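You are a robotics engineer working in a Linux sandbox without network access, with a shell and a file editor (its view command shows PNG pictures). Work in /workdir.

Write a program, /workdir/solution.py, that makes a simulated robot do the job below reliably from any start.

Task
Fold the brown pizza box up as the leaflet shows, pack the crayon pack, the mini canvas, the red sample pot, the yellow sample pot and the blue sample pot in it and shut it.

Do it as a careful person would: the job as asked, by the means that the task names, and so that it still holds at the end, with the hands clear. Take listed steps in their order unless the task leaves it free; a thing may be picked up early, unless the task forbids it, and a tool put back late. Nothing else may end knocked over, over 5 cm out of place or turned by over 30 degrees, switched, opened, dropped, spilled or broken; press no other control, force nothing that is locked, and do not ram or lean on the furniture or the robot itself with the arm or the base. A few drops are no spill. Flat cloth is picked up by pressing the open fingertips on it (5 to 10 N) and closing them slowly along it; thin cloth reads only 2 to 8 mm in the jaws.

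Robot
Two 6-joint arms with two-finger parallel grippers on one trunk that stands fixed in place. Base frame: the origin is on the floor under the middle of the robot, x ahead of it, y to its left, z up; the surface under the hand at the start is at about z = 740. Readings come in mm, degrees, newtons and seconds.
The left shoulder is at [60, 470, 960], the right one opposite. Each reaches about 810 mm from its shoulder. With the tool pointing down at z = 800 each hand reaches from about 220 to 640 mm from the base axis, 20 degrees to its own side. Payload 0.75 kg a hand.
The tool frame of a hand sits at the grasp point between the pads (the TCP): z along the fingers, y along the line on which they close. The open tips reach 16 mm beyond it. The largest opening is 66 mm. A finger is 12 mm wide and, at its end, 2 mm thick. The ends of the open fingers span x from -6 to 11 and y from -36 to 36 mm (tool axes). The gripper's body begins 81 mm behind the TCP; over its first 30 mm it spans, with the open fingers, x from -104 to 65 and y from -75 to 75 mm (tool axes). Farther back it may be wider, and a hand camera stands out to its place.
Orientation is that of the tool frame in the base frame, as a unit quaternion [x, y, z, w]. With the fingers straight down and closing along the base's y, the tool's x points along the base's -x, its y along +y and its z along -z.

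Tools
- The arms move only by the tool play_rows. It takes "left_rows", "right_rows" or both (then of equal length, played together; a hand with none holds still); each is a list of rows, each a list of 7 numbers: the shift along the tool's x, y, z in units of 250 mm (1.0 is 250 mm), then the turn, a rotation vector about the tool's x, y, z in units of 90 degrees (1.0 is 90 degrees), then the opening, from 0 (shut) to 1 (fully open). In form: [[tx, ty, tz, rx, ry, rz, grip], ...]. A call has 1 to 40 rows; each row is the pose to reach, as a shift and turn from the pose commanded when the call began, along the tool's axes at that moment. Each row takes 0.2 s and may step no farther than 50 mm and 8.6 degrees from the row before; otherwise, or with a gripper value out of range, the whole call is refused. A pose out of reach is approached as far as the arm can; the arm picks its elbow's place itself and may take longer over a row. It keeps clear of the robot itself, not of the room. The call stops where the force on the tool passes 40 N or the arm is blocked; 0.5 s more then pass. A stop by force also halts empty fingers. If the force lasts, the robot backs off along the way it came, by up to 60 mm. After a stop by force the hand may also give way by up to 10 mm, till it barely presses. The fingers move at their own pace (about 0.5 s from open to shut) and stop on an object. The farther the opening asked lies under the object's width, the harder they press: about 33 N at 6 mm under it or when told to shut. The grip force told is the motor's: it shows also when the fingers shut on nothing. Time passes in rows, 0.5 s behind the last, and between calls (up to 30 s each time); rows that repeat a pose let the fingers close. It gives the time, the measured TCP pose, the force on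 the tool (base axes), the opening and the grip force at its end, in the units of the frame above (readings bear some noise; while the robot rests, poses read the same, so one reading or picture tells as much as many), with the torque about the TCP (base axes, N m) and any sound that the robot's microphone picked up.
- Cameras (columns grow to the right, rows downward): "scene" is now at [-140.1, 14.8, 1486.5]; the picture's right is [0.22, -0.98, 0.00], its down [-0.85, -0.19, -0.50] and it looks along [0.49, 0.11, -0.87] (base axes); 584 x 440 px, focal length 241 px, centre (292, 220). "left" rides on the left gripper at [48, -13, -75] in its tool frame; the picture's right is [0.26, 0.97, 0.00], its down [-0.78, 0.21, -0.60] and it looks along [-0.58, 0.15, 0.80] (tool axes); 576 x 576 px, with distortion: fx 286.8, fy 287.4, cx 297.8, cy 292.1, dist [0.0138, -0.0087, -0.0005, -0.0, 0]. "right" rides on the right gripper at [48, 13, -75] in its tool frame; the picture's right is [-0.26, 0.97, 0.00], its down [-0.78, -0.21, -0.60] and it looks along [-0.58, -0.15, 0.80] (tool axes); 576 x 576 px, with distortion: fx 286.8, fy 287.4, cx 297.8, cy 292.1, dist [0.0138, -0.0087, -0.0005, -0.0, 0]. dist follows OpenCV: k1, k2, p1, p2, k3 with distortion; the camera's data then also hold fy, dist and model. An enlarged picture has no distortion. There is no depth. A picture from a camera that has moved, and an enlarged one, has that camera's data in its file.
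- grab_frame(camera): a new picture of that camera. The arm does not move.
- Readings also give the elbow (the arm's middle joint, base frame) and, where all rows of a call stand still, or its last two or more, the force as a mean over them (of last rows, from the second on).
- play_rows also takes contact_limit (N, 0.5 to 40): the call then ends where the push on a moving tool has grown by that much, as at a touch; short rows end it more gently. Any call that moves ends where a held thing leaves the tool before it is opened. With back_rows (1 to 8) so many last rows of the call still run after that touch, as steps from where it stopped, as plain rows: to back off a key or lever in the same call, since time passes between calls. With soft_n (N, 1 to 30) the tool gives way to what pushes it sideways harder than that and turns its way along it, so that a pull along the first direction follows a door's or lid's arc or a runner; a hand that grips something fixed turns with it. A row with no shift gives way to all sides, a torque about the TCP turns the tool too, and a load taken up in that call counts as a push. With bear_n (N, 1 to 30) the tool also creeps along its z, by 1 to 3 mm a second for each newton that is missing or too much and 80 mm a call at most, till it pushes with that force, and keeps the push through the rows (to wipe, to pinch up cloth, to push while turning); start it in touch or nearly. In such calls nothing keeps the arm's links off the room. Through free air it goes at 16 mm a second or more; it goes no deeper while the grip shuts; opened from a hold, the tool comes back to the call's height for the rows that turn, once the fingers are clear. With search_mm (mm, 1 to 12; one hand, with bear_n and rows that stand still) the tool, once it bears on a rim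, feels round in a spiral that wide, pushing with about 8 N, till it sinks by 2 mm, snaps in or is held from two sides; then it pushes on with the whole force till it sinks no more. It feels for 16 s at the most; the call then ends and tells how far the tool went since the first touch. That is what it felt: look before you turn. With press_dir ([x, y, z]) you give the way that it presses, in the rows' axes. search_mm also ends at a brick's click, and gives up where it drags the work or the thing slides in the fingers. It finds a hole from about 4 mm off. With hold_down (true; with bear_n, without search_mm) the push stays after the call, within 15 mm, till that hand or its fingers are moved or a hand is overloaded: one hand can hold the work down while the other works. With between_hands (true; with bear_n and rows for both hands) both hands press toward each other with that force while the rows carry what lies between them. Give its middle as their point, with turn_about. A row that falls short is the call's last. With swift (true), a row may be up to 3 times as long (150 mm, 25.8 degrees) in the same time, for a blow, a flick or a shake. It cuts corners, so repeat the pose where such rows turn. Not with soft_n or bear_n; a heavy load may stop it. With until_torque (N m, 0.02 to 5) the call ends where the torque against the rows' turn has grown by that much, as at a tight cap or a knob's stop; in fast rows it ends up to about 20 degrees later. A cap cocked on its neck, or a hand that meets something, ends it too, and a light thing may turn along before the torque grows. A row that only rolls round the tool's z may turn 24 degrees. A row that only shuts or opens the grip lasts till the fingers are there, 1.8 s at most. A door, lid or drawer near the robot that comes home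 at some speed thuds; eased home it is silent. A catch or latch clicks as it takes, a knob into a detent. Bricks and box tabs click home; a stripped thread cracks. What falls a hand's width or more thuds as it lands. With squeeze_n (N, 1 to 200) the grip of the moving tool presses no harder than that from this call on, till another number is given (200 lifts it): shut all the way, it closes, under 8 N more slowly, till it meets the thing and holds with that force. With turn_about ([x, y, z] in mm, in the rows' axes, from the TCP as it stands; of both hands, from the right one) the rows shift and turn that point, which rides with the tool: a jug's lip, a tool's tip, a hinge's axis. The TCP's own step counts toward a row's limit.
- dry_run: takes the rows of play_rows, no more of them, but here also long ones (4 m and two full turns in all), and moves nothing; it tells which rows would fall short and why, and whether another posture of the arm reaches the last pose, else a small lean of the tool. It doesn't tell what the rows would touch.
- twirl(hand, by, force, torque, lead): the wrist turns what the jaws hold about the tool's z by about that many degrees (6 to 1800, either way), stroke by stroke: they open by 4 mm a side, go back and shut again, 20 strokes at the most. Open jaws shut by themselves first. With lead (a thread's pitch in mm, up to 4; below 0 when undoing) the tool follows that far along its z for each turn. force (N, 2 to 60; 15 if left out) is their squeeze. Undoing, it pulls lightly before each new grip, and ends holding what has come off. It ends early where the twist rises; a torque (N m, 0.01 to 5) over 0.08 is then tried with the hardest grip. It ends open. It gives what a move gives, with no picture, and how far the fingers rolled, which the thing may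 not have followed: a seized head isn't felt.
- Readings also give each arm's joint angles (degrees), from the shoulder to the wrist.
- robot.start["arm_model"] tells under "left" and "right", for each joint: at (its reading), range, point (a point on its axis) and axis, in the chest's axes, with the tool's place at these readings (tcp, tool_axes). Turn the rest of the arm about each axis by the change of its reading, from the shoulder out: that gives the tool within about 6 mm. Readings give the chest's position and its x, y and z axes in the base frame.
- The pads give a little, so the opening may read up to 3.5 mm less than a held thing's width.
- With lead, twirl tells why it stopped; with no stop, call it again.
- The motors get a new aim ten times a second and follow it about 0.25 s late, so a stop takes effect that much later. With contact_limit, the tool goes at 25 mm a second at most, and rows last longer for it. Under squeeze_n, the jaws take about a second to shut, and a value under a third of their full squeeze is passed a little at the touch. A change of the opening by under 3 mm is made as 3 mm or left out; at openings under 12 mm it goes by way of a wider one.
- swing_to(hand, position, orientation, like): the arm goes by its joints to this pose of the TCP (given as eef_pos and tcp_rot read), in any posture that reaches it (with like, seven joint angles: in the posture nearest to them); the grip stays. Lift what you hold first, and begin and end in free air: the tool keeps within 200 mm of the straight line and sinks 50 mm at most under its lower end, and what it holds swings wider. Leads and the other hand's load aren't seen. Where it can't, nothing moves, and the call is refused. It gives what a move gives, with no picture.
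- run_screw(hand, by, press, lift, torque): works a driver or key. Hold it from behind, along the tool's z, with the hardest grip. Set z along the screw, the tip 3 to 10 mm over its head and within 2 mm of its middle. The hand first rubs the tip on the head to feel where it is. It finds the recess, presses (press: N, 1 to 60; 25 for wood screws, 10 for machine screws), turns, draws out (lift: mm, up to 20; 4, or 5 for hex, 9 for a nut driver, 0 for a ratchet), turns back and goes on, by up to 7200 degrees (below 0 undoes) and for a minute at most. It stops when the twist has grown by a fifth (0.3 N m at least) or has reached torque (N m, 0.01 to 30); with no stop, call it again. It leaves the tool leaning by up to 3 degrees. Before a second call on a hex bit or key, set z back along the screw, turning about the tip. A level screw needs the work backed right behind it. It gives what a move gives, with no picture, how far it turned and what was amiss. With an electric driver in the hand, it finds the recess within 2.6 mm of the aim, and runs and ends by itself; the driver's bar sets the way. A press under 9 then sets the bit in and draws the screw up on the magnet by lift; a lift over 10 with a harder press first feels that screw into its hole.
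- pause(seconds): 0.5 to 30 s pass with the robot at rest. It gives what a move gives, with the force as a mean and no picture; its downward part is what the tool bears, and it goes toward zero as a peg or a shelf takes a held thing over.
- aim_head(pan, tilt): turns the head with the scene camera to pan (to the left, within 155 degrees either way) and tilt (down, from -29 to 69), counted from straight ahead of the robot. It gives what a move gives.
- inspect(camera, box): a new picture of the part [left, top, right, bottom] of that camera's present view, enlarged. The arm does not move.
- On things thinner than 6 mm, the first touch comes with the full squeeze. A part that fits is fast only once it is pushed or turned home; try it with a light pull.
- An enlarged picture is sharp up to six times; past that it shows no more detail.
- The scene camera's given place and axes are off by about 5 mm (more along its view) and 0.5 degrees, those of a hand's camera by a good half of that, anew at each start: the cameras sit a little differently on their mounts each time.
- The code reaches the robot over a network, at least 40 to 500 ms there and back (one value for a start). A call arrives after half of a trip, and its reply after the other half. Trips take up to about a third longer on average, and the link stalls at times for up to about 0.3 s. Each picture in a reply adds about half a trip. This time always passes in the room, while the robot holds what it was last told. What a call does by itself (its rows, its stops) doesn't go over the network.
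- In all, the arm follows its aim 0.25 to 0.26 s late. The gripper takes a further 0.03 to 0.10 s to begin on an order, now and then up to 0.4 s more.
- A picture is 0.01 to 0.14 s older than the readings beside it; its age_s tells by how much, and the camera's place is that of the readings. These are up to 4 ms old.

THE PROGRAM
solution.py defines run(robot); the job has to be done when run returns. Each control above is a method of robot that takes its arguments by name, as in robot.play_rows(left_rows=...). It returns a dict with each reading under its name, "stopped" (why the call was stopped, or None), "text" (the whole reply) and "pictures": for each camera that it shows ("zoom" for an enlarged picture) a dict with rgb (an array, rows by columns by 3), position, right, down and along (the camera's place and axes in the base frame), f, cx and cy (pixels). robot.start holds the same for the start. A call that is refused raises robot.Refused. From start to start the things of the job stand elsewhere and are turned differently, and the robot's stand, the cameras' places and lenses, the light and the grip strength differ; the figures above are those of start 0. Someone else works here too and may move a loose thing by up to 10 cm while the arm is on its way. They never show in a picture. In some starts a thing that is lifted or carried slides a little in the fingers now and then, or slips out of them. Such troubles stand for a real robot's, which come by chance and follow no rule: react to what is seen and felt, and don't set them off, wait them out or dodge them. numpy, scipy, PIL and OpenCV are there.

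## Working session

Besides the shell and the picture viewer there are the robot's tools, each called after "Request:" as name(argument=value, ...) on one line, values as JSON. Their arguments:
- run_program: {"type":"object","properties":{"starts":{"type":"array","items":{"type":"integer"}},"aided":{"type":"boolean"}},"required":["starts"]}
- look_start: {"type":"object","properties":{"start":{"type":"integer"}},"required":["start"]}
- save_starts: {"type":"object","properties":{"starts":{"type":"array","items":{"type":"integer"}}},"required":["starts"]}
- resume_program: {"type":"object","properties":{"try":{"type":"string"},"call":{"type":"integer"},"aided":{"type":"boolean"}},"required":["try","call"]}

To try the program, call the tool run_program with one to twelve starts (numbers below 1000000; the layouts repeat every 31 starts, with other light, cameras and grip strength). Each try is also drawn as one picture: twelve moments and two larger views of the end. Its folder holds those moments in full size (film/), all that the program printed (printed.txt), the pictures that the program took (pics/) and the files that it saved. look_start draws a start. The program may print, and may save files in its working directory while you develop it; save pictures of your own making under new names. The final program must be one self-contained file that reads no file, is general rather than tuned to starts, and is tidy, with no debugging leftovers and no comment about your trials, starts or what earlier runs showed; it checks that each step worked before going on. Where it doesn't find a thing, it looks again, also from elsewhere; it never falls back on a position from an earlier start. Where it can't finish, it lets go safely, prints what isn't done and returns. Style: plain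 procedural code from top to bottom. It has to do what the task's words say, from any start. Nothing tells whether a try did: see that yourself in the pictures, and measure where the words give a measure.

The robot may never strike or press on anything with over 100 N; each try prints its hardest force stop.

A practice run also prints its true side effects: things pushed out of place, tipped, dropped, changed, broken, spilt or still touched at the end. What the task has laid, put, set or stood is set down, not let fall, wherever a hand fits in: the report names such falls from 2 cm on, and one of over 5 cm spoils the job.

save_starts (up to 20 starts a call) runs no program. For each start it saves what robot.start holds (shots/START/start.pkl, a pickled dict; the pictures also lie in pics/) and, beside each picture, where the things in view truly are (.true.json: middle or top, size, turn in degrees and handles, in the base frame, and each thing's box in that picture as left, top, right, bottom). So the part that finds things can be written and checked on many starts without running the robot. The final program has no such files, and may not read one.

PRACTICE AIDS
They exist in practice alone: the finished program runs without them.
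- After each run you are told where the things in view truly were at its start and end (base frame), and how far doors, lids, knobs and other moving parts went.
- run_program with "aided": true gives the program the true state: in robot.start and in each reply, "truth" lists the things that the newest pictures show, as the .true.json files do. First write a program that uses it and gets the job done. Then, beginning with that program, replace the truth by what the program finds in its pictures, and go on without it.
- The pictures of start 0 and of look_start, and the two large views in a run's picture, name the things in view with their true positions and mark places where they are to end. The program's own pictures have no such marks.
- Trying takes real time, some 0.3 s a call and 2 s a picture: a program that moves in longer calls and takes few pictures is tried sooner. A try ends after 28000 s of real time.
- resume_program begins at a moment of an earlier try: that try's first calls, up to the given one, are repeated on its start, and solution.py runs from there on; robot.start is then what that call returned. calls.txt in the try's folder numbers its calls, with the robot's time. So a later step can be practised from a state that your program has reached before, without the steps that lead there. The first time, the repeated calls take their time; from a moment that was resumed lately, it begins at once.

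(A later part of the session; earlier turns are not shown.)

Request:
run_program(starts=[105,118,125,126,127,129,130,134,135,136,141,142], aided=true)

```text
start 105: the program ran to its end; ended at 1309 s after 589 calls; force stops 0; side effects: none; picture: runs/099_start105/film.png
truly, at the start (base frame, mm): brown pizza box middle [358.0, 145.0, 741.0], turned -6.0 degrees; crayon pack middle [374.0, -122.0, 748.0], turned -33.0 degrees; brown pizza box inside top [358.0, 146.0, 742.0], turned -6.0 degrees; mini canvas middle [273.0, -142.0, 748.0], turned -172.0 degrees; red sample pot middle [516.0, -117.0, 749.0], turned -3.0 degrees; yellow sample pot middle [545.0, -58.0, 749.0], turned 169.0 degrees; blue sample pot middle [635.0, -87.0, 749.0], turned 155.0 degrees; brown pizza box front wall middle [346.0, 25.0, 741.0], turned to -0.0 degrees (shut 90.0, open 0.0); brown pizza box left side middle [242.0, 157.0, 741.0], turned to 0.0 degrees (shut 90.0, open 0.0); brown pizza box wall top middle [343.0, -4.0, 741.0], turned to -0.0 degrees (shut 90.0, open 0.0); brown pizza box left front ear middle [229.0, 36.0, 741.0], turned to -0.0 degrees (shut 90.0, open 0.0); brown pizza box inner wall middle [340.0, -31.0, 741.0], turned to -0.0 degrees (shut 90.0, open 0.0); brown pizza box right side middle [475.0, 132.0, 741.0], turned to 0.0 degrees (shut 90.0, open 0.0); brown pizza box right front ear middle [462.0, 12.0, 741.0], turned to -0.0 degrees (shut 90.0, open 0.0); brown pizza box back wall middle [371.0, 265.0, 741.0], turned to -0.0 degrees (shut 90.0, open 0.0); brown pizza box left back ear middle [255.0, 276.0, 741.0], turned to 0.0 degrees (shut 90.0, open 0.0)
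truly, at the end (base frame, mm): brown pizza box middle [390.0, -47.0, 741.0], turned -1.0 degrees; brown pizza box wall top middle [387.0, -139.0, 793.0], turned to 90.0 degrees (shut 90.0, open 0.0); brown pizza box left front ear middle [325.0, -138.0, 767.0], turned to 89.6 degrees (shut 90.0, open 0.0); brown pizza box front wall middle [387.0, -142.0, 767.0], turned to 89.5 degrees (shut 90.0, open 0.0); brown pizza box inner wall middle [387.0, -137.0, 767.0], turned to 89.4 degrees (shut 90.0, open 0.0); brown pizza box lid flap middle [387.0, -133.0, 765.0], turned to 85.8 degrees (shut 90.0, open 0.0)
truly, parts that move: brown pizza box front wall turns from 90 (shut) to 0 (open) degrees: -0 at the start, -0 to 90.7 on the way, 89.5 at the end; brown pizza box left side turns from 90 (shut) to 0 (open) degrees: 0 at the start, 0 to 150.1 on the way, 89.5 at the end; brown pizza box wall top turns from 90 (shut) to 0 (open) degrees: -0 at the start, -0 to 102 on the way, 90 at the end; brown pizza box left front ear turns from 90 (shut) to 0 (open) degrees: -0 at the start, -27.7 to 155.4 on the way, 89.6 at the end; brown pizza box inner wall turns from 90 (shut) to 0 (open) degrees: -0 at the start, -0 to 106.8 on the way, 89.4 at the end; brown pizza box right side turns from 90 (shut) to 0 (open) degrees: 0 at the start, 0 to 150.5 on the way, 89.4 at the end; brown pizza box right front ear turns from 90 (shut) to 0 (open) degrees: -0 at the start, -28 to 154.7 on the way, 89.6 at the end; brown pizza box back wall turns from 90 (shut) to 0 (open) degrees: -0 at the start, -0.2 to 90.5 on the way, 88 at the end

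start 118: the program ran to its end; ended at 1568 s after 609 calls; force stops 0; side effects: none; picture: runs/099_start118/film.png
truly, at the start (base frame, mm): brown pizza box middle [461.0, 178.0, 741.0], turned -11.0 degrees; crayon pack middle [504.0, -158.0, 748.0], turned 171.0 degrees; brown pizza box inside top [461.0, 179.0, 742.0], turned -11.0 degrees; mini canvas middle [364.0, -174.0, 748.0], turned -1.0 degrees; red sample pot middle [661.0, -232.0, 749.0], turned 152.0 degrees; yellow sample pot middle [567.0, -44.0, 749.0], turned 163.0 degrees; blue sample pot middle [629.0, -145.0, 749.0], turned 60.0 degrees; brown pizza box left front ear middle [323.0, 81.0, 741.0], turned to -0.0 degrees (shut 90.0, open 0.0); brown pizza box left side middle [346.0, 200.0, 741.0], turned to 0.0 degrees (shut 90.0, open 0.0); brown pizza box wall top middle [432.0, 31.0, 741.0], turned to -0.0 degrees (shut 90.0, open 0.0); brown pizza box front wall middle [438.0, 59.0, 741.0], turned to -0.0 degrees (shut 90.0, open 0.0); brown pizza box inner wall middle [427.0, 4.0, 741.0], turned to -0.0 degrees (shut 90.0, open 0.0); brown pizza box left back ear middle [369.0, 318.0, 741.0], turned to 0.0 degrees (shut 90.0, open 0.0); brown pizza box right front ear middle [552.0, 36.0, 741.0], turned to -0.0 degrees (shut 90.0, open 0.0); brown pizza box right side middle [575.0, 156.0, 741.0], turned to 0.0 degrees (shut 90.0, open 0.0); brown pizza box back wall middle [483.0, 296.0, 741.0], turned to -0.0 degrees (shut 90.0, open 0.0)
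truly, at the end (base frame, mm): brown pizza box middle [396.0, -68.0, 741.0], turned -12.0 degrees; brown pizza box wall top middle [376.0, -159.0, 793.0], turned to 89.5 degrees (shut 90.0, open 0.0); brown pizza box front wall middle [376.0, -161.0, 767.0], turned to 89.5 degrees (shut 90.0, open 0.0); brown pizza box left front ear middle [316.0, -145.0, 767.0], turned to 89.6 degrees (shut 90.0, open 0.0); brown pizza box inner wall middle [377.0, -156.0, 767.0], turned to 89.8 degrees (shut 90.0, open 0.0); brown pizza box lid flap middle [378.0, -153.0, 765.0], turned to 85.8 degrees (shut 90.0, open 0.0)
truly, parts that move: brown pizza box left front ear turns from 90 (shut) to 0 (open) degrees: -0 at the start, -26.9 to 156.3 on the way, 89.6 at the end; brown pizza box left side turns from 90 (shut) to 0 (open) degrees: 0 at the start, 0 to 148.7 on the way, 89.2 at the end; brown pizza box wall top turns from 90 (shut) to 0 (open) degrees: -0 at the start, -0.1 to 102.1 on the way, 89.5 at the end; brown pizza box front wall turns from 90 (shut) to 0 (open) degrees: -0 at the start, -0 to 90.6 on the way, 89.5 at the end; brown pizza box inner wall turns from 90 (shut) to 0 (open) degrees: -0 at the start, -0 to 105.4 on the way, 89.8 at the end; brown pizza box left back ear turns from 90 (shut) to 0 (open) degrees: 0 at the start, -26.9 to 155.6 on the way, 90 at the end; brown pizza box right front ear turns from 90 (shut) to 0 (open) degrees: -0 at the start, -34.7 to 155.3 on the way, 89.6 at the end; brown pizza box right side turns from 90 (shut) to 0 (open) degrees: 0 at the start, 0 to 151.9 on the way, 89.2 at the end

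start 125: the program ran to its end; ended at 1172 s after 516 calls; force stops 0; side effects: none; picture: runs/099_start125/film.png
truly, at the start (base frame, mm): brown pizza box middle [380.0, 59.0, 741.0], turned -8.0 degrees; crayon pack middle [418.0, -220.0, 748.0], turned -6.0 degrees; brown pizza box inside top [380.0, 60.0, 742.0], turned -8.0 degrees; mini canvas middle [317.0, -277.0, 748.0], turned -21.0 degrees; red sample pot middle [566.0, -125.0, 749.0], turned -114.0 degrees; yellow sample pot middle [537.0, -236.0, 749.0], turned -144.0 degrees; blue sample pot middle [608.0, -263.0, 749.0], turned -45.0 degrees; brown pizza box left side middle [264.0, 76.0, 741.0], turned to -0.0 degrees (shut 90.0, open 0.0); brown pizza box front wall middle [362.0, -61.0, 741.0], turned to -0.0 degrees (shut 90.0, open 0.0); brown pizza box back wall middle [397.0, 178.0, 741.0], turned to -0.0 degrees (shut 90.0, open 0.0); brown pizza box right side middle [495.0, 42.0, 741.0], turned to 0.0 degrees (shut 90.0, open 0.0); brown pizza box left back ear middle [282.0, 195.0, 741.0], turned to 0.0 degrees (shut 90.0, open 0.0); brown pizza box left front ear middle [246.0, -44.0, 741.0], turned to -0.0 degrees (shut 90.0, open 0.0); brown pizza box wall top middle [358.0, -89.0, 741.0], turned to -0.0 degrees (shut 90.0, open 0.0); brown pizza box inner wall middle [354.0, -116.0, 741.0], turned to -0.0 degrees (shut 90.0, open 0.0); brown pizza box right back ear middle [513.0, 161.0, 741.0], turned to 0.0 degrees (shut 90.0, open 0.0)
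truly, at the end (base frame, mm): brown pizza box middle [385.0, -57.0, 741.0], turned -6.0 degrees; brown pizza box wall top middle [376.0, -149.0, 793.0], turned to 90.1 degrees (shut 90.0, open 0.0); brown pizza box front wall middle [375.0, -151.0, 767.0], turned to 89.5 degrees (shut 90.0, open 0.0); brown pizza box inner wall middle [376.0, -146.0, 767.0], turned to 89.1 degrees (shut 90.0, open 0.0); brown pizza box lid flap middle [376.0, -143.0, 765.0], turned to 87.9 degrees (shut 90.0, open 0.0)
truly, parts that move: brown pizza box left side turns from 90 (shut) to 0 (open) degrees: -0 at the start, -0 to 151.2 on the way, 89.6 at the end; brown pizza box front wall turns from 90 (shut) to 0 (open) degrees: -0 at the start, -0 to 90.5 on the way, 89.5 at the end; brown pizza box back wall turns from 90 (shut) to 0 (open) degrees: -0 at the start, -0.2 to 90.5 on the way, 89.7 at the end; brown pizza box right side turns from 90 (shut) to 0 (open) degrees: 0 at the start, 0 to 150.2 on the way, 89.4 at the end; brown pizza box left back ear turns from 90 (shut) to 0 (open) degrees: 0 at the start, -32.1 to 155.5 on the way, 90 at the end; brown pizza box left front ear turns from 90 (shut) to 0 (open) degrees: -0 at the start, -32.2 to 154.5 on the way, 89.6 at the end; brown pizza box wall top turns from 90 (shut) to 0 (open) degrees: -0 at the start, -0 to 102.2 on the way, 90.1 at the end; brown pizza box inner wall turns from 90 (shut) to 0 (open) degrees: -0 at the start, -0 to 106.9 on the way, 89.1 at the end

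start 126: the program ran to its end; ended at 1409 s after 565 calls; force stops 0; side effects: none; picture: runs/099_start126/film.png
truly, at the start (base frame, mm): brown pizza box middle [379.0, 78.0, 741.0], turned -13.0 degrees; crayon pack middle [407.0, -164.0, 750.0], turned -117.0 degrees; brown pizza box inside top [379.0, 79.0, 742.0], turned -13.0 degrees; mini canvas middle [263.0, -169.0, 748.0], turned 108.0 degrees; red sample pot middle [589.0, -58.0, 749.0], turned 80.0 degrees; yellow sample pot middle [535.0, -143.0, 749.0], turned 5.0 degrees; blue sample pot middle [664.0, -118.0, 749.0], turned 99.0 degrees; brown pizza box left side middle [264.0, 103.0, 741.0], turned to -0.0 degrees (shut 90.0, open 0.0); brown pizza box back wall middle [405.0, 195.0, 741.0], turned to -0.0 degrees (shut 90.0, open 0.0); brown pizza box left back ear middle [291.0, 220.0, 741.0], turned to 0.0 degrees (shut 90.0, open 0.0); brown pizza box inner wall middle [340.0, -95.0, 741.0], turned to -0.0 degrees (shut 90.0, open 0.0); brown pizza box front wall middle [352.0, -40.0, 741.0], turned to -0.0 degrees (shut 90.0, open 0.0); brown pizza box wall top middle [346.0, -68.0, 741.0], turned to -0.0 degrees (shut 90.0, open 0.0); brown pizza box right front ear middle [466.0, -66.0, 741.0], turned to 0.0 degrees (shut 90.0, open 0.0); brown pizza box right side middle [493.0, 52.0, 741.0], turned to 0.0 degrees (shut 90.0, open 0.0); brown pizza box left front ear middle [238.0, -15.0, 741.0], turned to -0.0 degrees (shut 90.0, open 0.0)
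truly, at the end (base frame, mm): brown pizza box middle [376.0, -50.0, 741.0], turned -6.0 degrees; brown pizza box wall top middle [366.0, -142.0, 793.0], turned to 90.4 degrees (shut 90.0, open 0.0); brown pizza box left front ear middle [304.0, -136.0, 767.0], turned to 89.6 degrees (shut 90.0, open 0.0); brown pizza box front wall middle [366.0, -145.0, 767.0], turned to 89.5 degrees (shut 90.0, open 0.0); brown pizza box inner wall middle [366.0, -140.0, 767.0], turned to 88.8 degrees (shut 90.0, open 0.0); brown pizza box lid flap middle [366.0, -137.0, 765.0], turned to 87.4 degrees (shut 90.0, open 0.0)
truly, parts that move: brown pizza box left side turns from 90 (shut) to 0 (open) degrees: -0 at the start, -0 to 150.3 on the way, 89.3 at the end; brown pizza box back wall turns from 90 (shut) to 0 (open) degrees: -0 at the start, -0.2 to 90.5 on the way, 89.2 at the end; brown pizza box left back ear turns from 90 (shut) to 0 (open) degrees: 0 at the start, -28.2 to 153.8 on the way, 90.4 at the end; brown pizza box inner wall turns from 90 (shut) to 0 (open) degrees: -0 at the start, -0 to 107.1 on the way, 88.8 at the end; brown pizza box front wall turns from 90 (shut) to 0 (open) degrees: -0 at the start, -0 to 91.4 on the way, 89.5 at the end; brown pizza box wall top turns from 90 (shut) to 0 (open) degrees: -0 at the start, -0 to 102.5 on the way, 90.4 at the end; brown pizza box right front ear turns from 90 (shut) to 0 (open) degrees: 0 at the start, -27.7 to 155.3 on the way, 89.6 at the end; brown pizza box right side turns from 90 (shut) to 0 (open) degrees: 0 at the start, 0 to 149.7 on the way, 89.3 at the end

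start 127: the program ran to its end; ended at 1220 s after 558 calls; force stops 0; side effects: none; picture: runs/099_start127/film.png
truly, at the start (base frame, mm): brown pizza box middle [381.0, 171.0, 741.0], turned 9.0 degrees; crayon pack middle [404.0, -132.0, 748.0], turned -93.0 degrees; brown pizza box inside top [381.0, 172.0, 742.0], turned 9.0 degrees; mini canvas middle [262.0, -110.0, 748.0], turned 91.0 degrees; red sample pot middle [404.0, -192.0, 749.0], turned -1.0 degrees; yellow sample pot middle [517.0, -152.0, 749.0], turned -113.0 degrees; blue sample pot middle [529.0, -8.0, 749.0], turned -5.0 degrees; brown pizza box front wall middle [401.0, 52.0, 741.0], turned to -0.0 degrees (shut 90.0, open 0.0); brown pizza box wall top middle [405.0, 24.0, 741.0], turned to -0.0 degrees (shut 90.0, open 0.0); brown pizza box left front ear middle [286.0, 32.0, 741.0], turned to -0.0 degrees (shut 90.0, open 0.0); brown pizza box inner wall middle [410.0, -4.0, 741.0], turned to -0.0 degrees (shut 90.0, open 0.0); brown pizza box left side middle [266.0, 152.0, 741.0], turned to 0.0 degrees (shut 90.0, open 0.0); brown pizza box right front ear middle [516.0, 70.0, 741.0], turned to -0.0 degrees (shut 90.0, open 0.0); brown pizza box right side middle [497.0, 190.0, 741.0], turned to 0.0 degrees (shut 90.0, open 0.0); brown pizza box back wall middle [361.0, 290.0, 741.0], turned to -0.0 degrees (shut 90.0, open 0.0); brown pizza box left back ear middle [246.0, 270.0, 741.0], turned to 0.0 degrees (shut 90.0, open 0.0)
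truly, at the end (base frame, mm): brown pizza box middle [368.0, -47.0, 741.0], turned -4.0 degrees; brown pizza box wall top middle [361.0, -139.0, 793.0], turned to 89.5 degrees (shut 90.0, open 0.0); brown pizza box front wall middle [360.0, -141.0, 767.0], turned to 89.5 degrees (shut 90.0, open 0.0); brown pizza box inner wall middle [361.0, -136.0, 767.0], turned to 89.8 degrees (shut 90.0, open 0.0); brown pizza box lid flap middle [361.0, -133.0, 765.0], turned to 86.0 degrees (shut 90.0, open 0.0)
truly, parts that move: brown pizza box front wall turns from 90 (shut) to 0 (open) degrees: -0 at the start, -0 to 90.7 on the way, 89.5 at the end; brown pizza box wall top turns from 90 (shut) to 0 (open) degrees: -0 at the start, -0 to 99 on the way, 89.5 at the end; brown pizza box left front ear turns from 90 (shut) to 0 (open) degrees: -0 at the start, -30 to 156.1 on the way, 89.6 at the end; brown pizza box inner wall turns from 90 (shut) to 0 (open) degrees: -0 at the start, -0 to 107.7 on the way, 89.8 at the end; brown pizza box left side turns from 90 (shut) to 0 (open) degrees: 0 at the start, 0 to 150.7 on the way, 89.5 at the end; brown pizza box right front ear turns from 90 (shut) to 0 (open) degrees: -0 at the start, -30 to 154.9 on the way, 89.6 at the end; brown pizza box right side turns from 90 (shut) to 0 (open) degrees: 0 at the start, 0 to 150.9 on the way, 89.5 at the end; brown pizza box back wall turns from 90 (shut) to 0 (open) degrees: -0 at the start, -0.2 to 90.5 on the way, 88.1 at the end

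start 129: the program ran to its end; ended at 1406 s after 576 calls; force stops 0; side effects: none; picture: runs/099_start129/film.png
truly, at the start (base frame, mm): brown pizza box middle [304.0, 65.0, 741.0], turned 5.0 degrees; crayon pack middle [632.0, -126.0, 748.0], turned -135.0 degrees; brown pizza box inside top [304.0, 66.0, 742.0], turned 5.0 degrees; mini canvas middle [334.0, -164.0, 749.0], turned 35.0 degrees; red sample pot middle [471.0, -211.0, 749.0], turned -159.0 degrees; yellow sample pot middle [509.0, -146.0, 749.0], turned 15.0 degrees; blue sample pot middle [569.0, -238.0, 749.0], turned -107.0 degrees; brown pizza box right side middle [420.0, 76.0, 741.0], turned to 0.0 degrees (shut 90.0, open 0.0); brown pizza box front wall middle [315.0, -55.0, 741.0], turned to -0.0 degrees (shut 90.0, open 0.0); brown pizza box right front ear middle [431.0, -45.0, 741.0], turned to -0.0 degrees (shut 90.0, open 0.0); brown pizza box wall top middle [318.0, -83.0, 741.0], turned to -0.0 degrees (shut 90.0, open 0.0); brown pizza box inner wall middle [320.0, -111.0, 741.0], turned to -0.0 degrees (shut 90.0, open 0.0); brown pizza box back wall middle [292.0, 185.0, 741.0], turned to -0.0 degrees (shut 90.0, open 0.0); brown pizza box right back ear middle [409.0, 196.0, 741.0], turned to 0.0 degrees (shut 90.0, open 0.0); box leaflet middle [620.0, 171.0, 873.0], turned -94.0 degrees; brown pizza box left back ear middle [176.0, 173.0, 741.0], turned to 0.0 degrees (shut 90.0, open 0.0)
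truly, at the end (base frame, mm): brown pizza box middle [376.0, -39.0, 741.0], turned 0.0 degrees; brown pizza box wall top middle [376.0, -131.0, 793.0], turned to 90.2 degrees (shut 90.0, open 0.0); brown pizza box left front ear middle [314.0, -131.0, 767.0], turned to 89.6 degrees (shut 90.0, open 0.0); brown pizza box front wall middle [376.0, -134.0, 767.0], turned to 89.5 degrees (shut 90.0, open 0.0); brown pizza box inner wall middle [376.0, -129.0, 767.0], turned to 89.2 degrees (shut 90.0, open 0.0); brown pizza box lid flap middle [376.0, -125.0, 765.0], turned to 85.6 degrees (shut 90.0, open 0.0)
truly, parts that move: brown pizza box right side turns from 90 (shut) to 0 (open) degrees: 0 at the start, 0 to 150.5 on the way, 89.5 at the end; brown pizza box front wall turns from 90 (shut) to 0 (open) degrees: -0 at the start, -0 to 90.6 on the way, 89.5 at the end; brown pizza box right front ear turns from 90 (shut) to 0 (open) degrees: -0 at the start, -28 to 154.9 on the way, 89.6 at the end; brown pizza box wall top turns from 90 (shut) to 0 (open) degrees: -0 at the start, -0 to 102.3 on the way, 90.2 at the end; brown pizza box inner wall turns from 90 (shut) to 0 (open) degrees: -0 at the start, -0 to 107.1 on the way, 89.2 at the end; brown pizza box back wall turns from 90 (shut) to 0 (open) degrees: -0 at the start, -0.2 to 90.5 on the way, 87.8 at the end; brown pizza box right back ear turns from 90 (shut) to 0 (open) degrees: 0 at the start, -28 to 155.1 on the way, 89.6 at the end; brown pizza box left back ear turns from 90 (shut) to 0 (open) degrees: 0 at the start, -29.9 to 155.2 on the way, 89.5 at the end

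start 130: the program ran to its end; ended at 1510 s after 603 calls; force stops 1, the hardest at 47 N; side effects: none; picture: runs/099_start130/film.png
truly, at the start (base frame, mm): brown pizza box middle [326.0, 185.0, 741.0], turned 16.0 degrees; crayon pack middle [372.0, -111.0, 748.0], turned -163.0 degrees; brown pizza box inside top [326.0, 186.0, 742.0], turned 16.0 degrees; mini canvas middle [264.0, -134.0, 748.0], turned -96.0 degrees; red sample pot middle [470.0, -132.0, 749.0], turned 112.0 degrees; yellow sample pot middle [479.0, -55.0, 749.0], turned 118.0 degrees; blue sample pot middle [604.0, -63.0, 749.0], turned 13.0 degrees; brown pizza box front wall middle [361.0, 69.0, 741.0], turned to -0.0 degrees (shut 90.0, open 0.0); brown pizza box left side middle [214.0, 152.0, 741.0], turned to 0.0 degrees (shut 90.0, open 0.0); brown pizza box wall top middle [369.0, 42.0, 741.0], turned to -0.0 degrees (shut 90.0, open 0.0); brown pizza box left front ear middle [249.0, 35.0, 741.0], turned to -0.0 degrees (shut 90.0, open 0.0); brown pizza box right side middle [439.0, 218.0, 741.0], turned to 0.0 degrees (shut 90.0, open 0.0); brown pizza box inner wall middle [376.0, 15.0, 741.0], turned to -0.0 degrees (shut 90.0, open 0.0); brown pizza box back wall middle [292.0, 301.0, 741.0], turned to -0.0 degrees (shut 90.0, open 0.0); brown pizza box right front ear middle [473.0, 102.0, 741.0], turned to -0.0 degrees (shut 90.0, open 0.0); brown pizza box left back ear middle [180.0, 267.0, 741.0], turned to 0.0 degrees (shut 90.0, open 0.0)
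truly, at the end (base frame, mm): brown pizza box middle [368.0, -42.0, 741.0], turned -2.0 degrees; brown pizza box wall top middle [366.0, -134.0, 793.0], turned to 89.8 degrees (shut 90.0, open 0.0); brown pizza box left front ear middle [304.0, -132.0, 767.0], turned to 89.6 degrees (shut 90.0, open 0.0); brown pizza box front wall middle [365.0, -137.0, 767.0], turned to 89.5 degrees (shut 90.0, open 0.0); brown pizza box inner wall middle [366.0, -131.0, 767.0], turned to 89.4 degrees (shut 90.0, open 0.0); brown pizza box lid flap middle [366.0, -128.0, 765.0], turned to 87.1 degrees (shut 90.0, open 0.0)
truly, parts that move: brown pizza box front wall turns from 90 (shut) to 0 (open) degrees: -0 at the start, -0 to 90.6 on the way, 89.5 at the end; brown pizza box left side turns from 90 (shut) to 0 (open) degrees: 0 at the start, 0 to 148.3 on the way, 89.2 at the end; brown pizza box wall top turns from 90 (shut) to 0 (open) degrees: -0 at the start, -0 to 102 on the way, 89.8 at the end; brown pizza box left front ear turns from 90 (shut) to 0 (open) degrees: -0 at the start, -25.5 to 155 on the way, 89.6 at the end; brown pizza box right side turns from 90 (shut) to 0 (open) degrees: 0 at the start, 0 to 151.6 on the way, 89.2 at the end; brown pizza box inner wall turns from 90 (shut) to 0 (open) degrees: -0 at the start, -0 to 107.2 on the way, 89.4 at the end; brown pizza box back wall turns from 90 (shut) to 0 (open) degrees: -0 at the start, -0.2 to 90.5 on the way, 89 at the end; brown pizza box right front ear turns from 90 (shut) to 0 (open) degrees: -0 at the start, -33.5 to 155.6 on the way, 89.6 at the end

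start 134: the program ran to its end; ended at 1435 s after 572 calls; force stops 1, the hardest at 42 N; side effects: none; picture: runs/099_start134/film.png
truly, at the start (base frame, mm): brown pizza box middle [375.0, 28.0, 741.0], turned 10.0 degrees; crayon pack middle [380.0, -281.0, 748.0], turned 127.0 degrees; brown pizza box inside top [375.0, 30.0, 742.0], turned 10.0 degrees; mini canvas middle [257.0, -254.0, 748.0], turned 27.0 degrees; red sample pot middle [595.0, -252.0, 749.0], turned 168.0 degrees; yellow sample pot middle [503.0, -207.0, 749.0], turned 92.0 degrees; blue sample pot middle [487.0, -301.0, 749.0], turned -124.0 degrees; brown pizza box left side middle [260.0, 8.0, 741.0], turned to 0.0 degrees (shut 90.0, open 0.0); brown pizza box left front ear middle [281.0, -111.0, 741.0], turned to -0.0 degrees (shut 90.0, open 0.0); brown pizza box left back ear middle [240.0, 127.0, 741.0], turned to 0.0 degrees (shut 90.0, open 0.0); brown pizza box front wall middle [396.0, -91.0, 741.0], turned to -0.0 degrees (shut 90.0, open 0.0); brown pizza box back wall middle [355.0, 147.0, 741.0], turned to -0.0 degrees (shut 90.0, open 0.0); brown pizza box wall top middle [401.0, -118.0, 741.0], turned to -0.0 degrees (shut 90.0, open 0.0); brown pizza box inner wall middle [405.0, -146.0, 741.0], turned to -0.0 degrees (shut 90.0, open 0.0); brown pizza box right side middle [491.0, 48.0, 741.0], turned to 0.0 degrees (shut 90.0, open 0.0); brown pizza box right front ear middle [511.0, -71.0, 741.0], turned to -0.0 degrees (shut 90.0, open 0.0)
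truly, at the end (base frame, mm): brown pizza box wall top middle [362.0, -138.0, 793.0], turned to 90.0 degrees (shut 90.0, open 0.0); brown pizza box front wall middle [362.0, -140.0, 767.0], turned to 89.5 degrees (shut 90.0, open 0.0); brown pizza box inner wall middle [363.0, -135.0, 767.0], turned to 89.2 degrees (shut 90.0, open 0.0); brown pizza box lid flap middle [363.0, -132.0, 765.0], turned to 87.7 degrees (shut 90.0, open 0.0)
truly, parts that move: brown pizza box left side turns from 90 (shut) to 0 (open) degrees: 0 at the start, 0 to 151 on the way, 89.2 at the end; brown pizza box left front ear turns from 90 (shut) to 0 (open) degrees: -0 at the start, -30.8 to 155.7 on the way, 89.6 at the end; brown pizza box left back ear turns from 90 (shut) to 0 (open) degrees: 0 at the start, -30.7 to 154.6 on the way, 89.6 at the end; brown pizza box front wall turns from 90 (shut) to 0 (open) degrees: -0 at the start, -0 to 90.7 on the way, 89.5 at the end; brown pizza box back wall turns from 90 (shut) to 0 (open) degrees: -0 at the start, -0.2 to 90.5 on the way, 89.5 at the end; brown pizza box wall top turns from 90 (shut) to 0 (open) degrees: -0 at the start, -0 to 102.1 on the way, 90 at the end; brown pizza box inner wall turns from 90 (shut) to 0 (open) degrees: -0 at the start, -0 to 106.6 on the way, 89.2 at the end; brown pizza box right side turns from 90 (shut) to 0 (open) degrees: 0 at the start, 0 to 150.5 on the way, 89.2 at the end

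start 135: the program ran to its end; ended at 1464 s after 616 calls; force stops 0; side effects: none; picture: runs/099_start135/film.png
truly, at the start (base frame, mm): brown pizza box middle [300.0, 1.0, 741.0], turned -10.0 degrees; crayon pack middle [667.0, -168.0, 748.0], turned 68.0 degrees; brown pizza box inside top [300.0, 2.0, 742.0], turned -10.0 degrees; mini canvas middle [333.0, -280.0, 748.0], turned -79.0 degrees; red sample pot middle [315.0, -168.0, 751.0], turned 174.0 degrees; yellow sample pot middle [517.0, -102.0, 749.0], turned 90.0 degrees; blue sample pot middle [465.0, -207.0, 749.0], turned -10.0 degrees; brown pizza box back wall middle [322.0, 119.0, 741.0], turned to -0.0 degrees (shut 90.0, open 0.0); brown pizza box left side middle [185.0, 21.0, 741.0], turned to -0.0 degrees (shut 90.0, open 0.0); brown pizza box left back ear middle [207.0, 139.0, 741.0], turned to 0.0 degrees (shut 90.0, open 0.0); brown pizza box right side middle [415.0, -20.0, 741.0], turned to 0.0 degrees (shut 90.0, open 0.0); brown pizza box right front ear middle [393.0, -140.0, 741.0], turned to 0.0 degrees (shut 90.0, open 0.0); brown pizza box front wall middle [279.0, -118.0, 741.0], turned to -0.0 degrees (shut 90.0, open 0.0); brown pizza box right back ear middle [436.0, 98.0, 741.0], turned to 0.0 degrees (shut 90.0, open 0.0); brown pizza box wall top middle [274.0, -146.0, 741.0], turned to 0.0 degrees (shut 90.0, open 0.0); brown pizza box left front ear middle [164.0, -98.0, 741.0], turned to -0.0 degrees (shut 90.0, open 0.0)
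truly, at the end (base frame, mm): brown pizza box wall top middle [365.0, -142.0, 793.0], turned to 89.4 degrees (shut 90.0, open 0.0); brown pizza box front wall middle [365.0, -144.0, 767.0], turned to 89.5 degrees (shut 90.0, open 0.0); brown pizza box inner wall middle [365.0, -139.0, 767.0], turned to 89.9 degrees (shut 90.0, open 0.0); brown pizza box lid flap middle [365.0, -136.0, 766.0], turned to 87.0 degrees (shut 90.0, open 0.0)
truly, parts that move: brown pizza box back wall turns from 90 (shut) to 0 (open) degrees: -0 at the start, -0.2 to 90.5 on the way, 88.7 at the end; brown pizza box left side turns from 90 (shut) to 0 (open) degrees: -0 at the start, -0 to 150.3 on the way, 89.4 at the end; brown pizza box left back ear turns from 90 (shut) to 0 (open) degrees: 0 at the start, -27.7 to 155.3 on the way, 89.6 at the end; brown pizza box right side turns from 90 (shut) to 0 (open) degrees: 0 at the start, 0 to 150.4 on the way, 89.2 at the end; brown pizza box right front ear turns from 90 (shut) to 0 (open) degrees: 0 at the start, -27.8 to 155.2 on the way, 89.6 at the end; brown pizza box front wall turns from 90 (shut) to 0 (open) degrees: -0 at the start, -0 to 90.6 on the way, 89.5 at the end; brown pizza box right back ear turns from 90 (shut) to 0 (open) degrees: 0 at the start, -27.8 to 154.8 on the way, 89.5 at the end; brown pizza box wall top turns from 90 (shut) to 0 (open) degrees: 0 at the start, 0 to 98.9 on the way, 89.4 at the end

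start 136: the program ran to its end; ended at 1240 s after 558 calls; force stops 0; side effects: none; picture: runs/099_start136/film.png
truly, at the start (base frame, mm): brown pizza box middle [358.0, 145.0, 741.0], turned -6.0 degrees; crayon pack middle [374.0, -122.0, 748.0], turned -33.0 degrees; brown pizza box inside top [358.0, 146.0, 742.0], turned -6.0 degrees; mini canvas middle [273.0, -142.0, 748.0], turned -172.0 degrees; red sample pot middle [516.0, -117.0, 749.0], turned -3.0 degrees; yellow sample pot middle [545.0, -58.0, 749.0], turned 169.0 degrees; blue sample pot middle [635.0, -87.0, 749.0], turned 155.0 degrees; brown pizza box inner wall middle [340.0, -31.0, 741.0], turned to -0.0 degrees (shut 90.0, open 0.0); brown pizza box wall top middle [343.0, -4.0, 741.0], turned to -0.0 degrees (shut 90.0, open 0.0); brown pizza box front wall middle [346.0, 25.0, 741.0], turned to -0.0 degrees (shut 90.0, open 0.0); brown pizza box left side middle [242.0, 157.0, 741.0], turned to 0.0 degrees (shut 90.0, open 0.0); brown pizza box left front ear middle [229.0, 36.0, 741.0], turned to -0.0 degrees (shut 90.0, open 0.0); brown pizza box right side middle [475.0, 132.0, 741.0], turned to 0.0 degrees (shut 90.0, open 0.0); brown pizza box right front ear middle [462.0, 12.0, 741.0], turned to -0.0 degrees (shut 90.0, open 0.0); brown pizza box back wall middle [371.0, 265.0, 741.0], turned to -0.0 degrees (shut 90.0, open 0.0); brown pizza box left back ear middle [255.0, 276.0, 741.0], turned to 0.0 degrees (shut 90.0, open 0.0)
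truly, at the end (base frame, mm): brown pizza box middle [389.0, -51.0, 741.0], turned -4.0 degrees; brown pizza box wall top middle [383.0, -143.0, 793.0], turned to 89.6 degrees (shut 90.0, open 0.0); brown pizza box left front ear middle [321.0, -139.0, 767.0], turned to 89.6 degrees (shut 90.0, open 0.0); brown pizza box front wall middle [383.0, -145.0, 767.0], turned to 89.5 degrees (shut 90.0, open 0.0); brown pizza box inner wall middle [383.0, -140.0, 767.0], turned to 89.6 degrees (shut 90.0, open 0.0); brown pizza box lid flap middle [384.0, -137.0, 765.0], turned to 86.5 degrees (shut 90.0, open 0.0)
truly, parts that move: brown pizza box inner wall turns from 90 (shut) to 0 (open) degrees: -0 at the start, -0 to 106.1 on the way, 89.6 at the end; brown pizza box wall top turns from 90 (shut) to 0 (open) degrees: -0 at the start, -0 to 102.6 on the way, 89.6 at the end; brown pizza box front wall turns from 90 (shut) to 0 (open) degrees: -0 at the start, -0 to 90.6 on the way, 89.5 at the end; brown pizza box left side turns from 90 (shut) to 0 (open) degrees: 0 at the start, 0 to 150.4 on the way, 89.2 at the end; brown pizza box left front ear turns from 90 (shut) to 0 (open) degrees: -0 at the start, -28.6 to 154.9 on the way, 89.6 at the end; brown pizza box right side turns from 90 (shut) to 0 (open) degrees: 0 at the start, 0 to 150.9 on the way, 89.2 at the end; brown pizza box right front ear turns from 90 (shut) to 0 (open) degrees: -0 at the start, -29.7 to 154.9 on the way, 89.6 at the end; brown pizza box back wall turns from 90 (shut) to 0 (open) degrees: -0 at the start, -0.2 to 90.5 on the way, 88.4 at the end

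start 141: the program ran to its end; ended at 1195 s after 536 calls; force stops 0; side effects: none; picture: runs/099_start141/film.png
truly, at the start (base frame, mm): brown pizza box middle [401.0, 60.0, 741.0], turned 17.0 degrees; crayon pack middle [524.0, -239.0, 748.0], turned 91.0 degrees; brown pizza box inside top [401.0, 61.0, 742.0], turned 17.0 degrees; mini canvas middle [290.0, -157.0, 748.0], turned -53.0 degrees; red sample pot middle [421.0, -241.0, 749.0], turned 120.0 degrees; yellow sample pot middle [324.0, -281.0, 749.0], turned 170.0 degrees; blue sample pot middle [623.0, -156.0, 749.0], turned 57.0 degrees; brown pizza box back wall middle [366.0, 175.0, 741.0], turned to -0.0 degrees (shut 90.0, open 0.0); brown pizza box left side middle [289.0, 26.0, 741.0], turned to 0.0 degrees (shut 90.0, open 0.0); brown pizza box left back ear middle [255.0, 141.0, 741.0], turned to 0.0 degrees (shut 90.0, open 0.0); brown pizza box right side middle [513.0, 94.0, 741.0], turned to 0.0 degrees (shut 90.0, open 0.0); brown pizza box front wall middle [436.0, -56.0, 741.0], turned to -0.0 degrees (shut 90.0, open 0.0); brown pizza box right back ear middle [478.0, 208.0, 741.0], turned to 0.0 degrees (shut 90.0, open 0.0); brown pizza box left front ear middle [325.0, -90.0, 741.0], turned to -0.0 degrees (shut 90.0, open 0.0); brown pizza box lid middle [332.0, 287.0, 741.0], turned to 0.0 degrees (shut 90.0, open 0.0); brown pizza box wall top middle [444.0, -83.0, 741.0], turned to -0.0 degrees (shut 90.0, open 0.0)
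truly, at the end (base frame, mm): brown pizza box middle [399.0, -47.0, 741.0], turned 0.0 degrees; brown pizza box wall top middle [400.0, -139.0, 793.0], turned to 90.0 degrees (shut 90.0, open 0.0); brown pizza box front wall middle [400.0, -141.0, 767.0], turned to 89.5 degrees (shut 90.0, open 0.0); brown pizza box inner wall middle [400.0, -136.0, 767.0], turned to 89.2 degrees (shut 90.0, open 0.0); brown pizza box lid flap middle [400.0, -133.0, 765.0], turned to 85.7 degrees (shut 90.0, open 0.0)
truly, parts that move: brown pizza box back wall turns from 90 (shut) to 0 (open) degrees: -0 at the start, -0.2 to 90.5 on the way, 87.8 at the end; brown pizza box left side turns from 90 (shut) to 0 (open) degrees: 0 at the start, 0 to 150.9 on the way, 89.6 at the end; brown pizza box left back ear turns from 90 (shut) to 0 (open) degrees: 0 at the start, -31.1 to 154.3 on the way, 89.5 at the end; brown pizza box right side turns from 90 (shut) to 0 (open) degrees: 0 at the start, 0 to 149.8 on the way, 89.2 at the end; brown pizza box front wall turns from 90 (shut) to 0 (open) degrees: -0 at the start, -0 to 90.8 on the way, 89.5 at the end; brown pizza box right back ear turns from 90 (shut) to 0 (open) degrees: 0 at the start, -27.7 to 154.1 on the way, 89.5 at the end; brown pizza box left front ear turns from 90 (shut) to 0 (open) degrees: -0 at the start, -31.2 to 155.6 on the way, 89.6 at the end; brown pizza box lid turns from 90 (shut) to 0 (open) degrees: 0 at the start, -1.9 to 94.1 on the way, 94.1 at the end

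start 142: the program ran to its end; ended at 1429 s after 545 calls; force stops 0; side effects: none; picture: runs/099_start142/film.png
truly, at the start (base frame, mm): brown pizza box middle [380.0, 133.0, 741.0], turned 14.0 degrees; crayon pack middle [483.0, -195.0, 748.0], turned 176.0 degrees; brown pizza box inside top [379.0, 134.0, 742.0], turned 14.0 degrees; mini canvas middle [302.0, -130.0, 748.0], turned -23.0 degrees; red sample pot middle [480.0, -105.0, 749.0], turned -128.0 degrees; yellow sample pot middle [666.0, -214.0, 749.0], turned 153.0 degrees; blue sample pot middle [578.0, -216.0, 749.0], turned 159.0 degrees; brown pizza box left side middle [266.0, 105.0, 741.0], turned to 0.0 degrees (shut 90.0, open 0.0); brown pizza box front wall middle [408.0, 16.0, 741.0], turned to -0.0 degrees (shut 90.0, open 0.0); brown pizza box left front ear middle [295.0, -13.0, 741.0], turned to -0.0 degrees (shut 90.0, open 0.0); brown pizza box back wall middle [351.0, 250.0, 741.0], turned to -0.0 degrees (shut 90.0, open 0.0); brown pizza box left back ear middle [238.0, 222.0, 741.0], turned to 0.0 degrees (shut 90.0, open 0.0); brown pizza box wall top middle [415.0, -12.0, 741.0], turned to -0.0 degrees (shut 90.0, open 0.0); brown pizza box right side middle [493.0, 161.0, 741.0], turned to 0.0 degrees (shut 90.0, open 0.0); brown pizza box inner wall middle [422.0, -39.0, 741.0], turned to -0.0 degrees (shut 90.0, open 0.0); brown pizza box right front ear middle [522.0, 43.0, 741.0], turned to -0.0 degrees (shut 90.0, open 0.0)
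truly, at the end (base frame, mm): brown pizza box middle [367.0, -46.0, 741.0], turned -4.0 degrees; brown pizza box wall top middle [361.0, -138.0, 793.0], turned to 89.8 degrees (shut 90.0, open 0.0); brown pizza box front wall middle [361.0, -141.0, 767.0], turned to 89.5 degrees (shut 90.0, open 0.0); brown pizza box inner wall middle [361.0, -135.0, 767.0], turned to 89.4 degrees (shut 90.0, open 0.0); brown pizza box lid flap middle [361.0, -132.0, 765.0], turned to 86.3 degrees (shut 90.0, open 0.0)
truly, parts that move: brown pizza box left side turns from 90 (shut) to 0 (open) degrees: 0 at the start, 0 to 153.2 on the way, 89.3 at the end; brown pizza box front wall turns from 90 (shut) to 0 (open) degrees: -0 at the start, -0 to 90.7 on the way, 89.5 at the end; brown pizza box left front ear turns from 90 (shut) to 0 (open) degrees: -0 at the start, -41.6 to 155.1 on the way, 89.6 at the end; brown pizza box back wall turns from 90 (shut) to 0 (open) degrees: -0 at the start, -0.2 to 90.5 on the way, 88.3 at the end; brown pizza box left back ear turns from 90 (shut) to 0 (open) degrees: 0 at the start, -41.5 to 156 on the way, 89.5 at the end; brown pizza box wall top turns from 90 (shut) to 0 (open) degrees: -0 at the start, -0 to 99 on the way, 89.8 at the end; brown pizza box right side turns from 90 (shut) to 0 (open) degrees: 0 at the start, 0 to 149.3 on the way, 89.3 at the end; brown pizza box inner wall turns from 90 (shut) to 0 (open) degrees: -0 at the start, -0 to 107 on the way, 89.4 at the end
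```

```bash
cd /workdir; python3 sum.py 099 2>&1 | head -120
```

```text
105 ['1309s', 'DONE'] lid 92.3/93.9 takes 8 drags 3 {'front': 2, 'near wing': 3, 'pack': 6}
     odd {'right lid wing': 95.6}
     #299 STOP stopped in row 3 (right hand): the held thing left the tool; the commanded pose is now the meas
118 ['1567s', 'DONE'] lid 97.1/94.0 takes 8 drags 5 {'near wing': 2, 'pack': 6}
     odd {'right lid wing': 96.7}
     #321 STOP stopped in row 3 (right hand): the held thing left the tool; the commanded pose is now the meas
     #324 STOP stopped in row 2 (right hand): the held thing left the tool; the commanded pose is now the meas
     #346 stray
     #357 stray
125 ['1172s', 'DONE'] lid 94.6/92.2 takes 5 drags 1 {'front': 2, 'near wing': 2, 'pack': 6}
     odd {'right lid wing': 98.4}
     #248 STOP stopped in row 3 (right hand): the held thing left the tool; the commanded pose is now the meas
126 ['1408s', 'DONE'] lid 91.5/92.7 takes 8 drags 2 {'pack': 7}
     odd {'right lid wing': 95.6}
127 ['1220s', 'DONE'] lid 93.0/93.9 takes 8 drags 2 {'pack': 6}
     odd {'right lid wing': 95.4}
     #293 STOP stopped in row 2 (right hand): the held thing left the tool; the commanded pose is now the meas
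     #304 STOP stopped in row 3 (right hand): the held thing left the tool; the commanded pose is now the meas
     #308 STOP stopped in row 1 (right hand): the held thing left the tool; the commanded pose is now the meas
129 ['1405s', 'DONE'] lid 94.7/94.1 takes 6 drags 4 {'near side': 2, 'pack': 7}
     odd {'right lid wing': 95.9}
     #113 >> left hand out of reach, approached as far as the arm can: row 8 (row 8: the arm would meet the ro
     #115 HITCH near side out of reach
130 ['1510s', 'DONE'] lid 94.8/93.0 takes 9 drags 2 {'near side': 2, 'front': 2, 'far wing': 2, 'pack': 6}
     odd {'right lid wing': 95.6}
     #150 STOP stopped in row 17 (right hand): the force on the tool passed its limit at 47 N (the readings ar
     #152 HITCH near side stopped in row 17 (right hand): the force on the tool passed its limit at 47 N (the 
     #336 STOP stopped in row 3 (right hand): the held thing left the tool; the commanded pose is now the meas
     #339 STOP stopped in row 3 (right hand): the held thing left the tool; the commanded pose is now the meas
134 ['1434s', 'DONE'] lid 94.5/92.4 takes 8 drags 2 {'far back ear': 2, 'near wing': 2, 'pack': 6}
     odd {'right lid wing': 97.7}
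     #149 STOP stopped in row 17 (right hand): the force on the tool passed its limit at 42 N (the readings ar
     #151 HITCH far back ear stopped in row 17 (right hand): the force on the tool passed its limit at 42 N (t
     #328 STOP stopped in row 3 (right hand): the held thing left the tool; the commanded pose is now the meas
135 ['1463s', 'DONE'] lid 95.2/93.0 takes 9 drags 4 {'pack': 7}
     odd {'right lid wing': 97.0}
     #336 STOP stopped in row 3 (right hand): the held thing left the tool; the commanded pose is now the meas
     #347 STOP stopped in row 3 (right hand): the held thing left the tool; the commanded pose is now the meas
136 ['1240s', 'DONE'] lid 93.1/93.5 takes 8 drags 3 {'pack': 6}
     odd {'right lid wing': 96.1}
     #302 STOP stopped in row 3 (right hand): the held thing left the tool; the commanded pose is now the meas
141 ['1195s', 'DONE'] lid 95.7/94.1 takes 7 drags 2 {'pack': 7}
     odd {'right lid wing': 95.4}
     #265 STOP stopped in row 3 (right hand): the held thing left the tool; the commanded pose is now the meas
     #409 STOP stopped in row 5 (right hand): the held thing left the tool; the commanded pose is now the meas
     #411 HITCH pack stopped in row 5 (right hand): the held thing left the tool; the commanded pose is now th
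142 ['1428s', 'DONE'] lid 95.3/93.6 takes 7 drags 2 {'pack': 6}
     odd {'right lid wing': 97.7}
     #285 STOP stopped in row 3 (right hand): the held thing left the tool; the commanded pose is now the meas
     #295 STOP stopped in row 3 (right hand): the held thing left the tool; the commanded pose is now the meas
     #298 STOP stopped in row 3 (right hand): the held thing left the tool; the commanded pose is now the meas
far side 12.0: 17 17 16 15 16 16 17 16 16 16 15 16; far wing 11.5: 27 1 26 32 25 26 0 26 27 28 33 33; far wing 13.5: 26; flap 11.5: 31 27 31 30 29 30 31 30 27 30 30 30; front 11.0: 6 10 7 15 15 15 2 18 17 14 16 17; front 13.0: 19 17 14; near side 12.5: 8 12 12 7 24 25 23 22 25 24 24 24; near wing 11.5: 0 3 3 26 26 12 25 0 5 24 26 26; near wing 13.5: 4 24 26 26; near wing 15.5: 26
```

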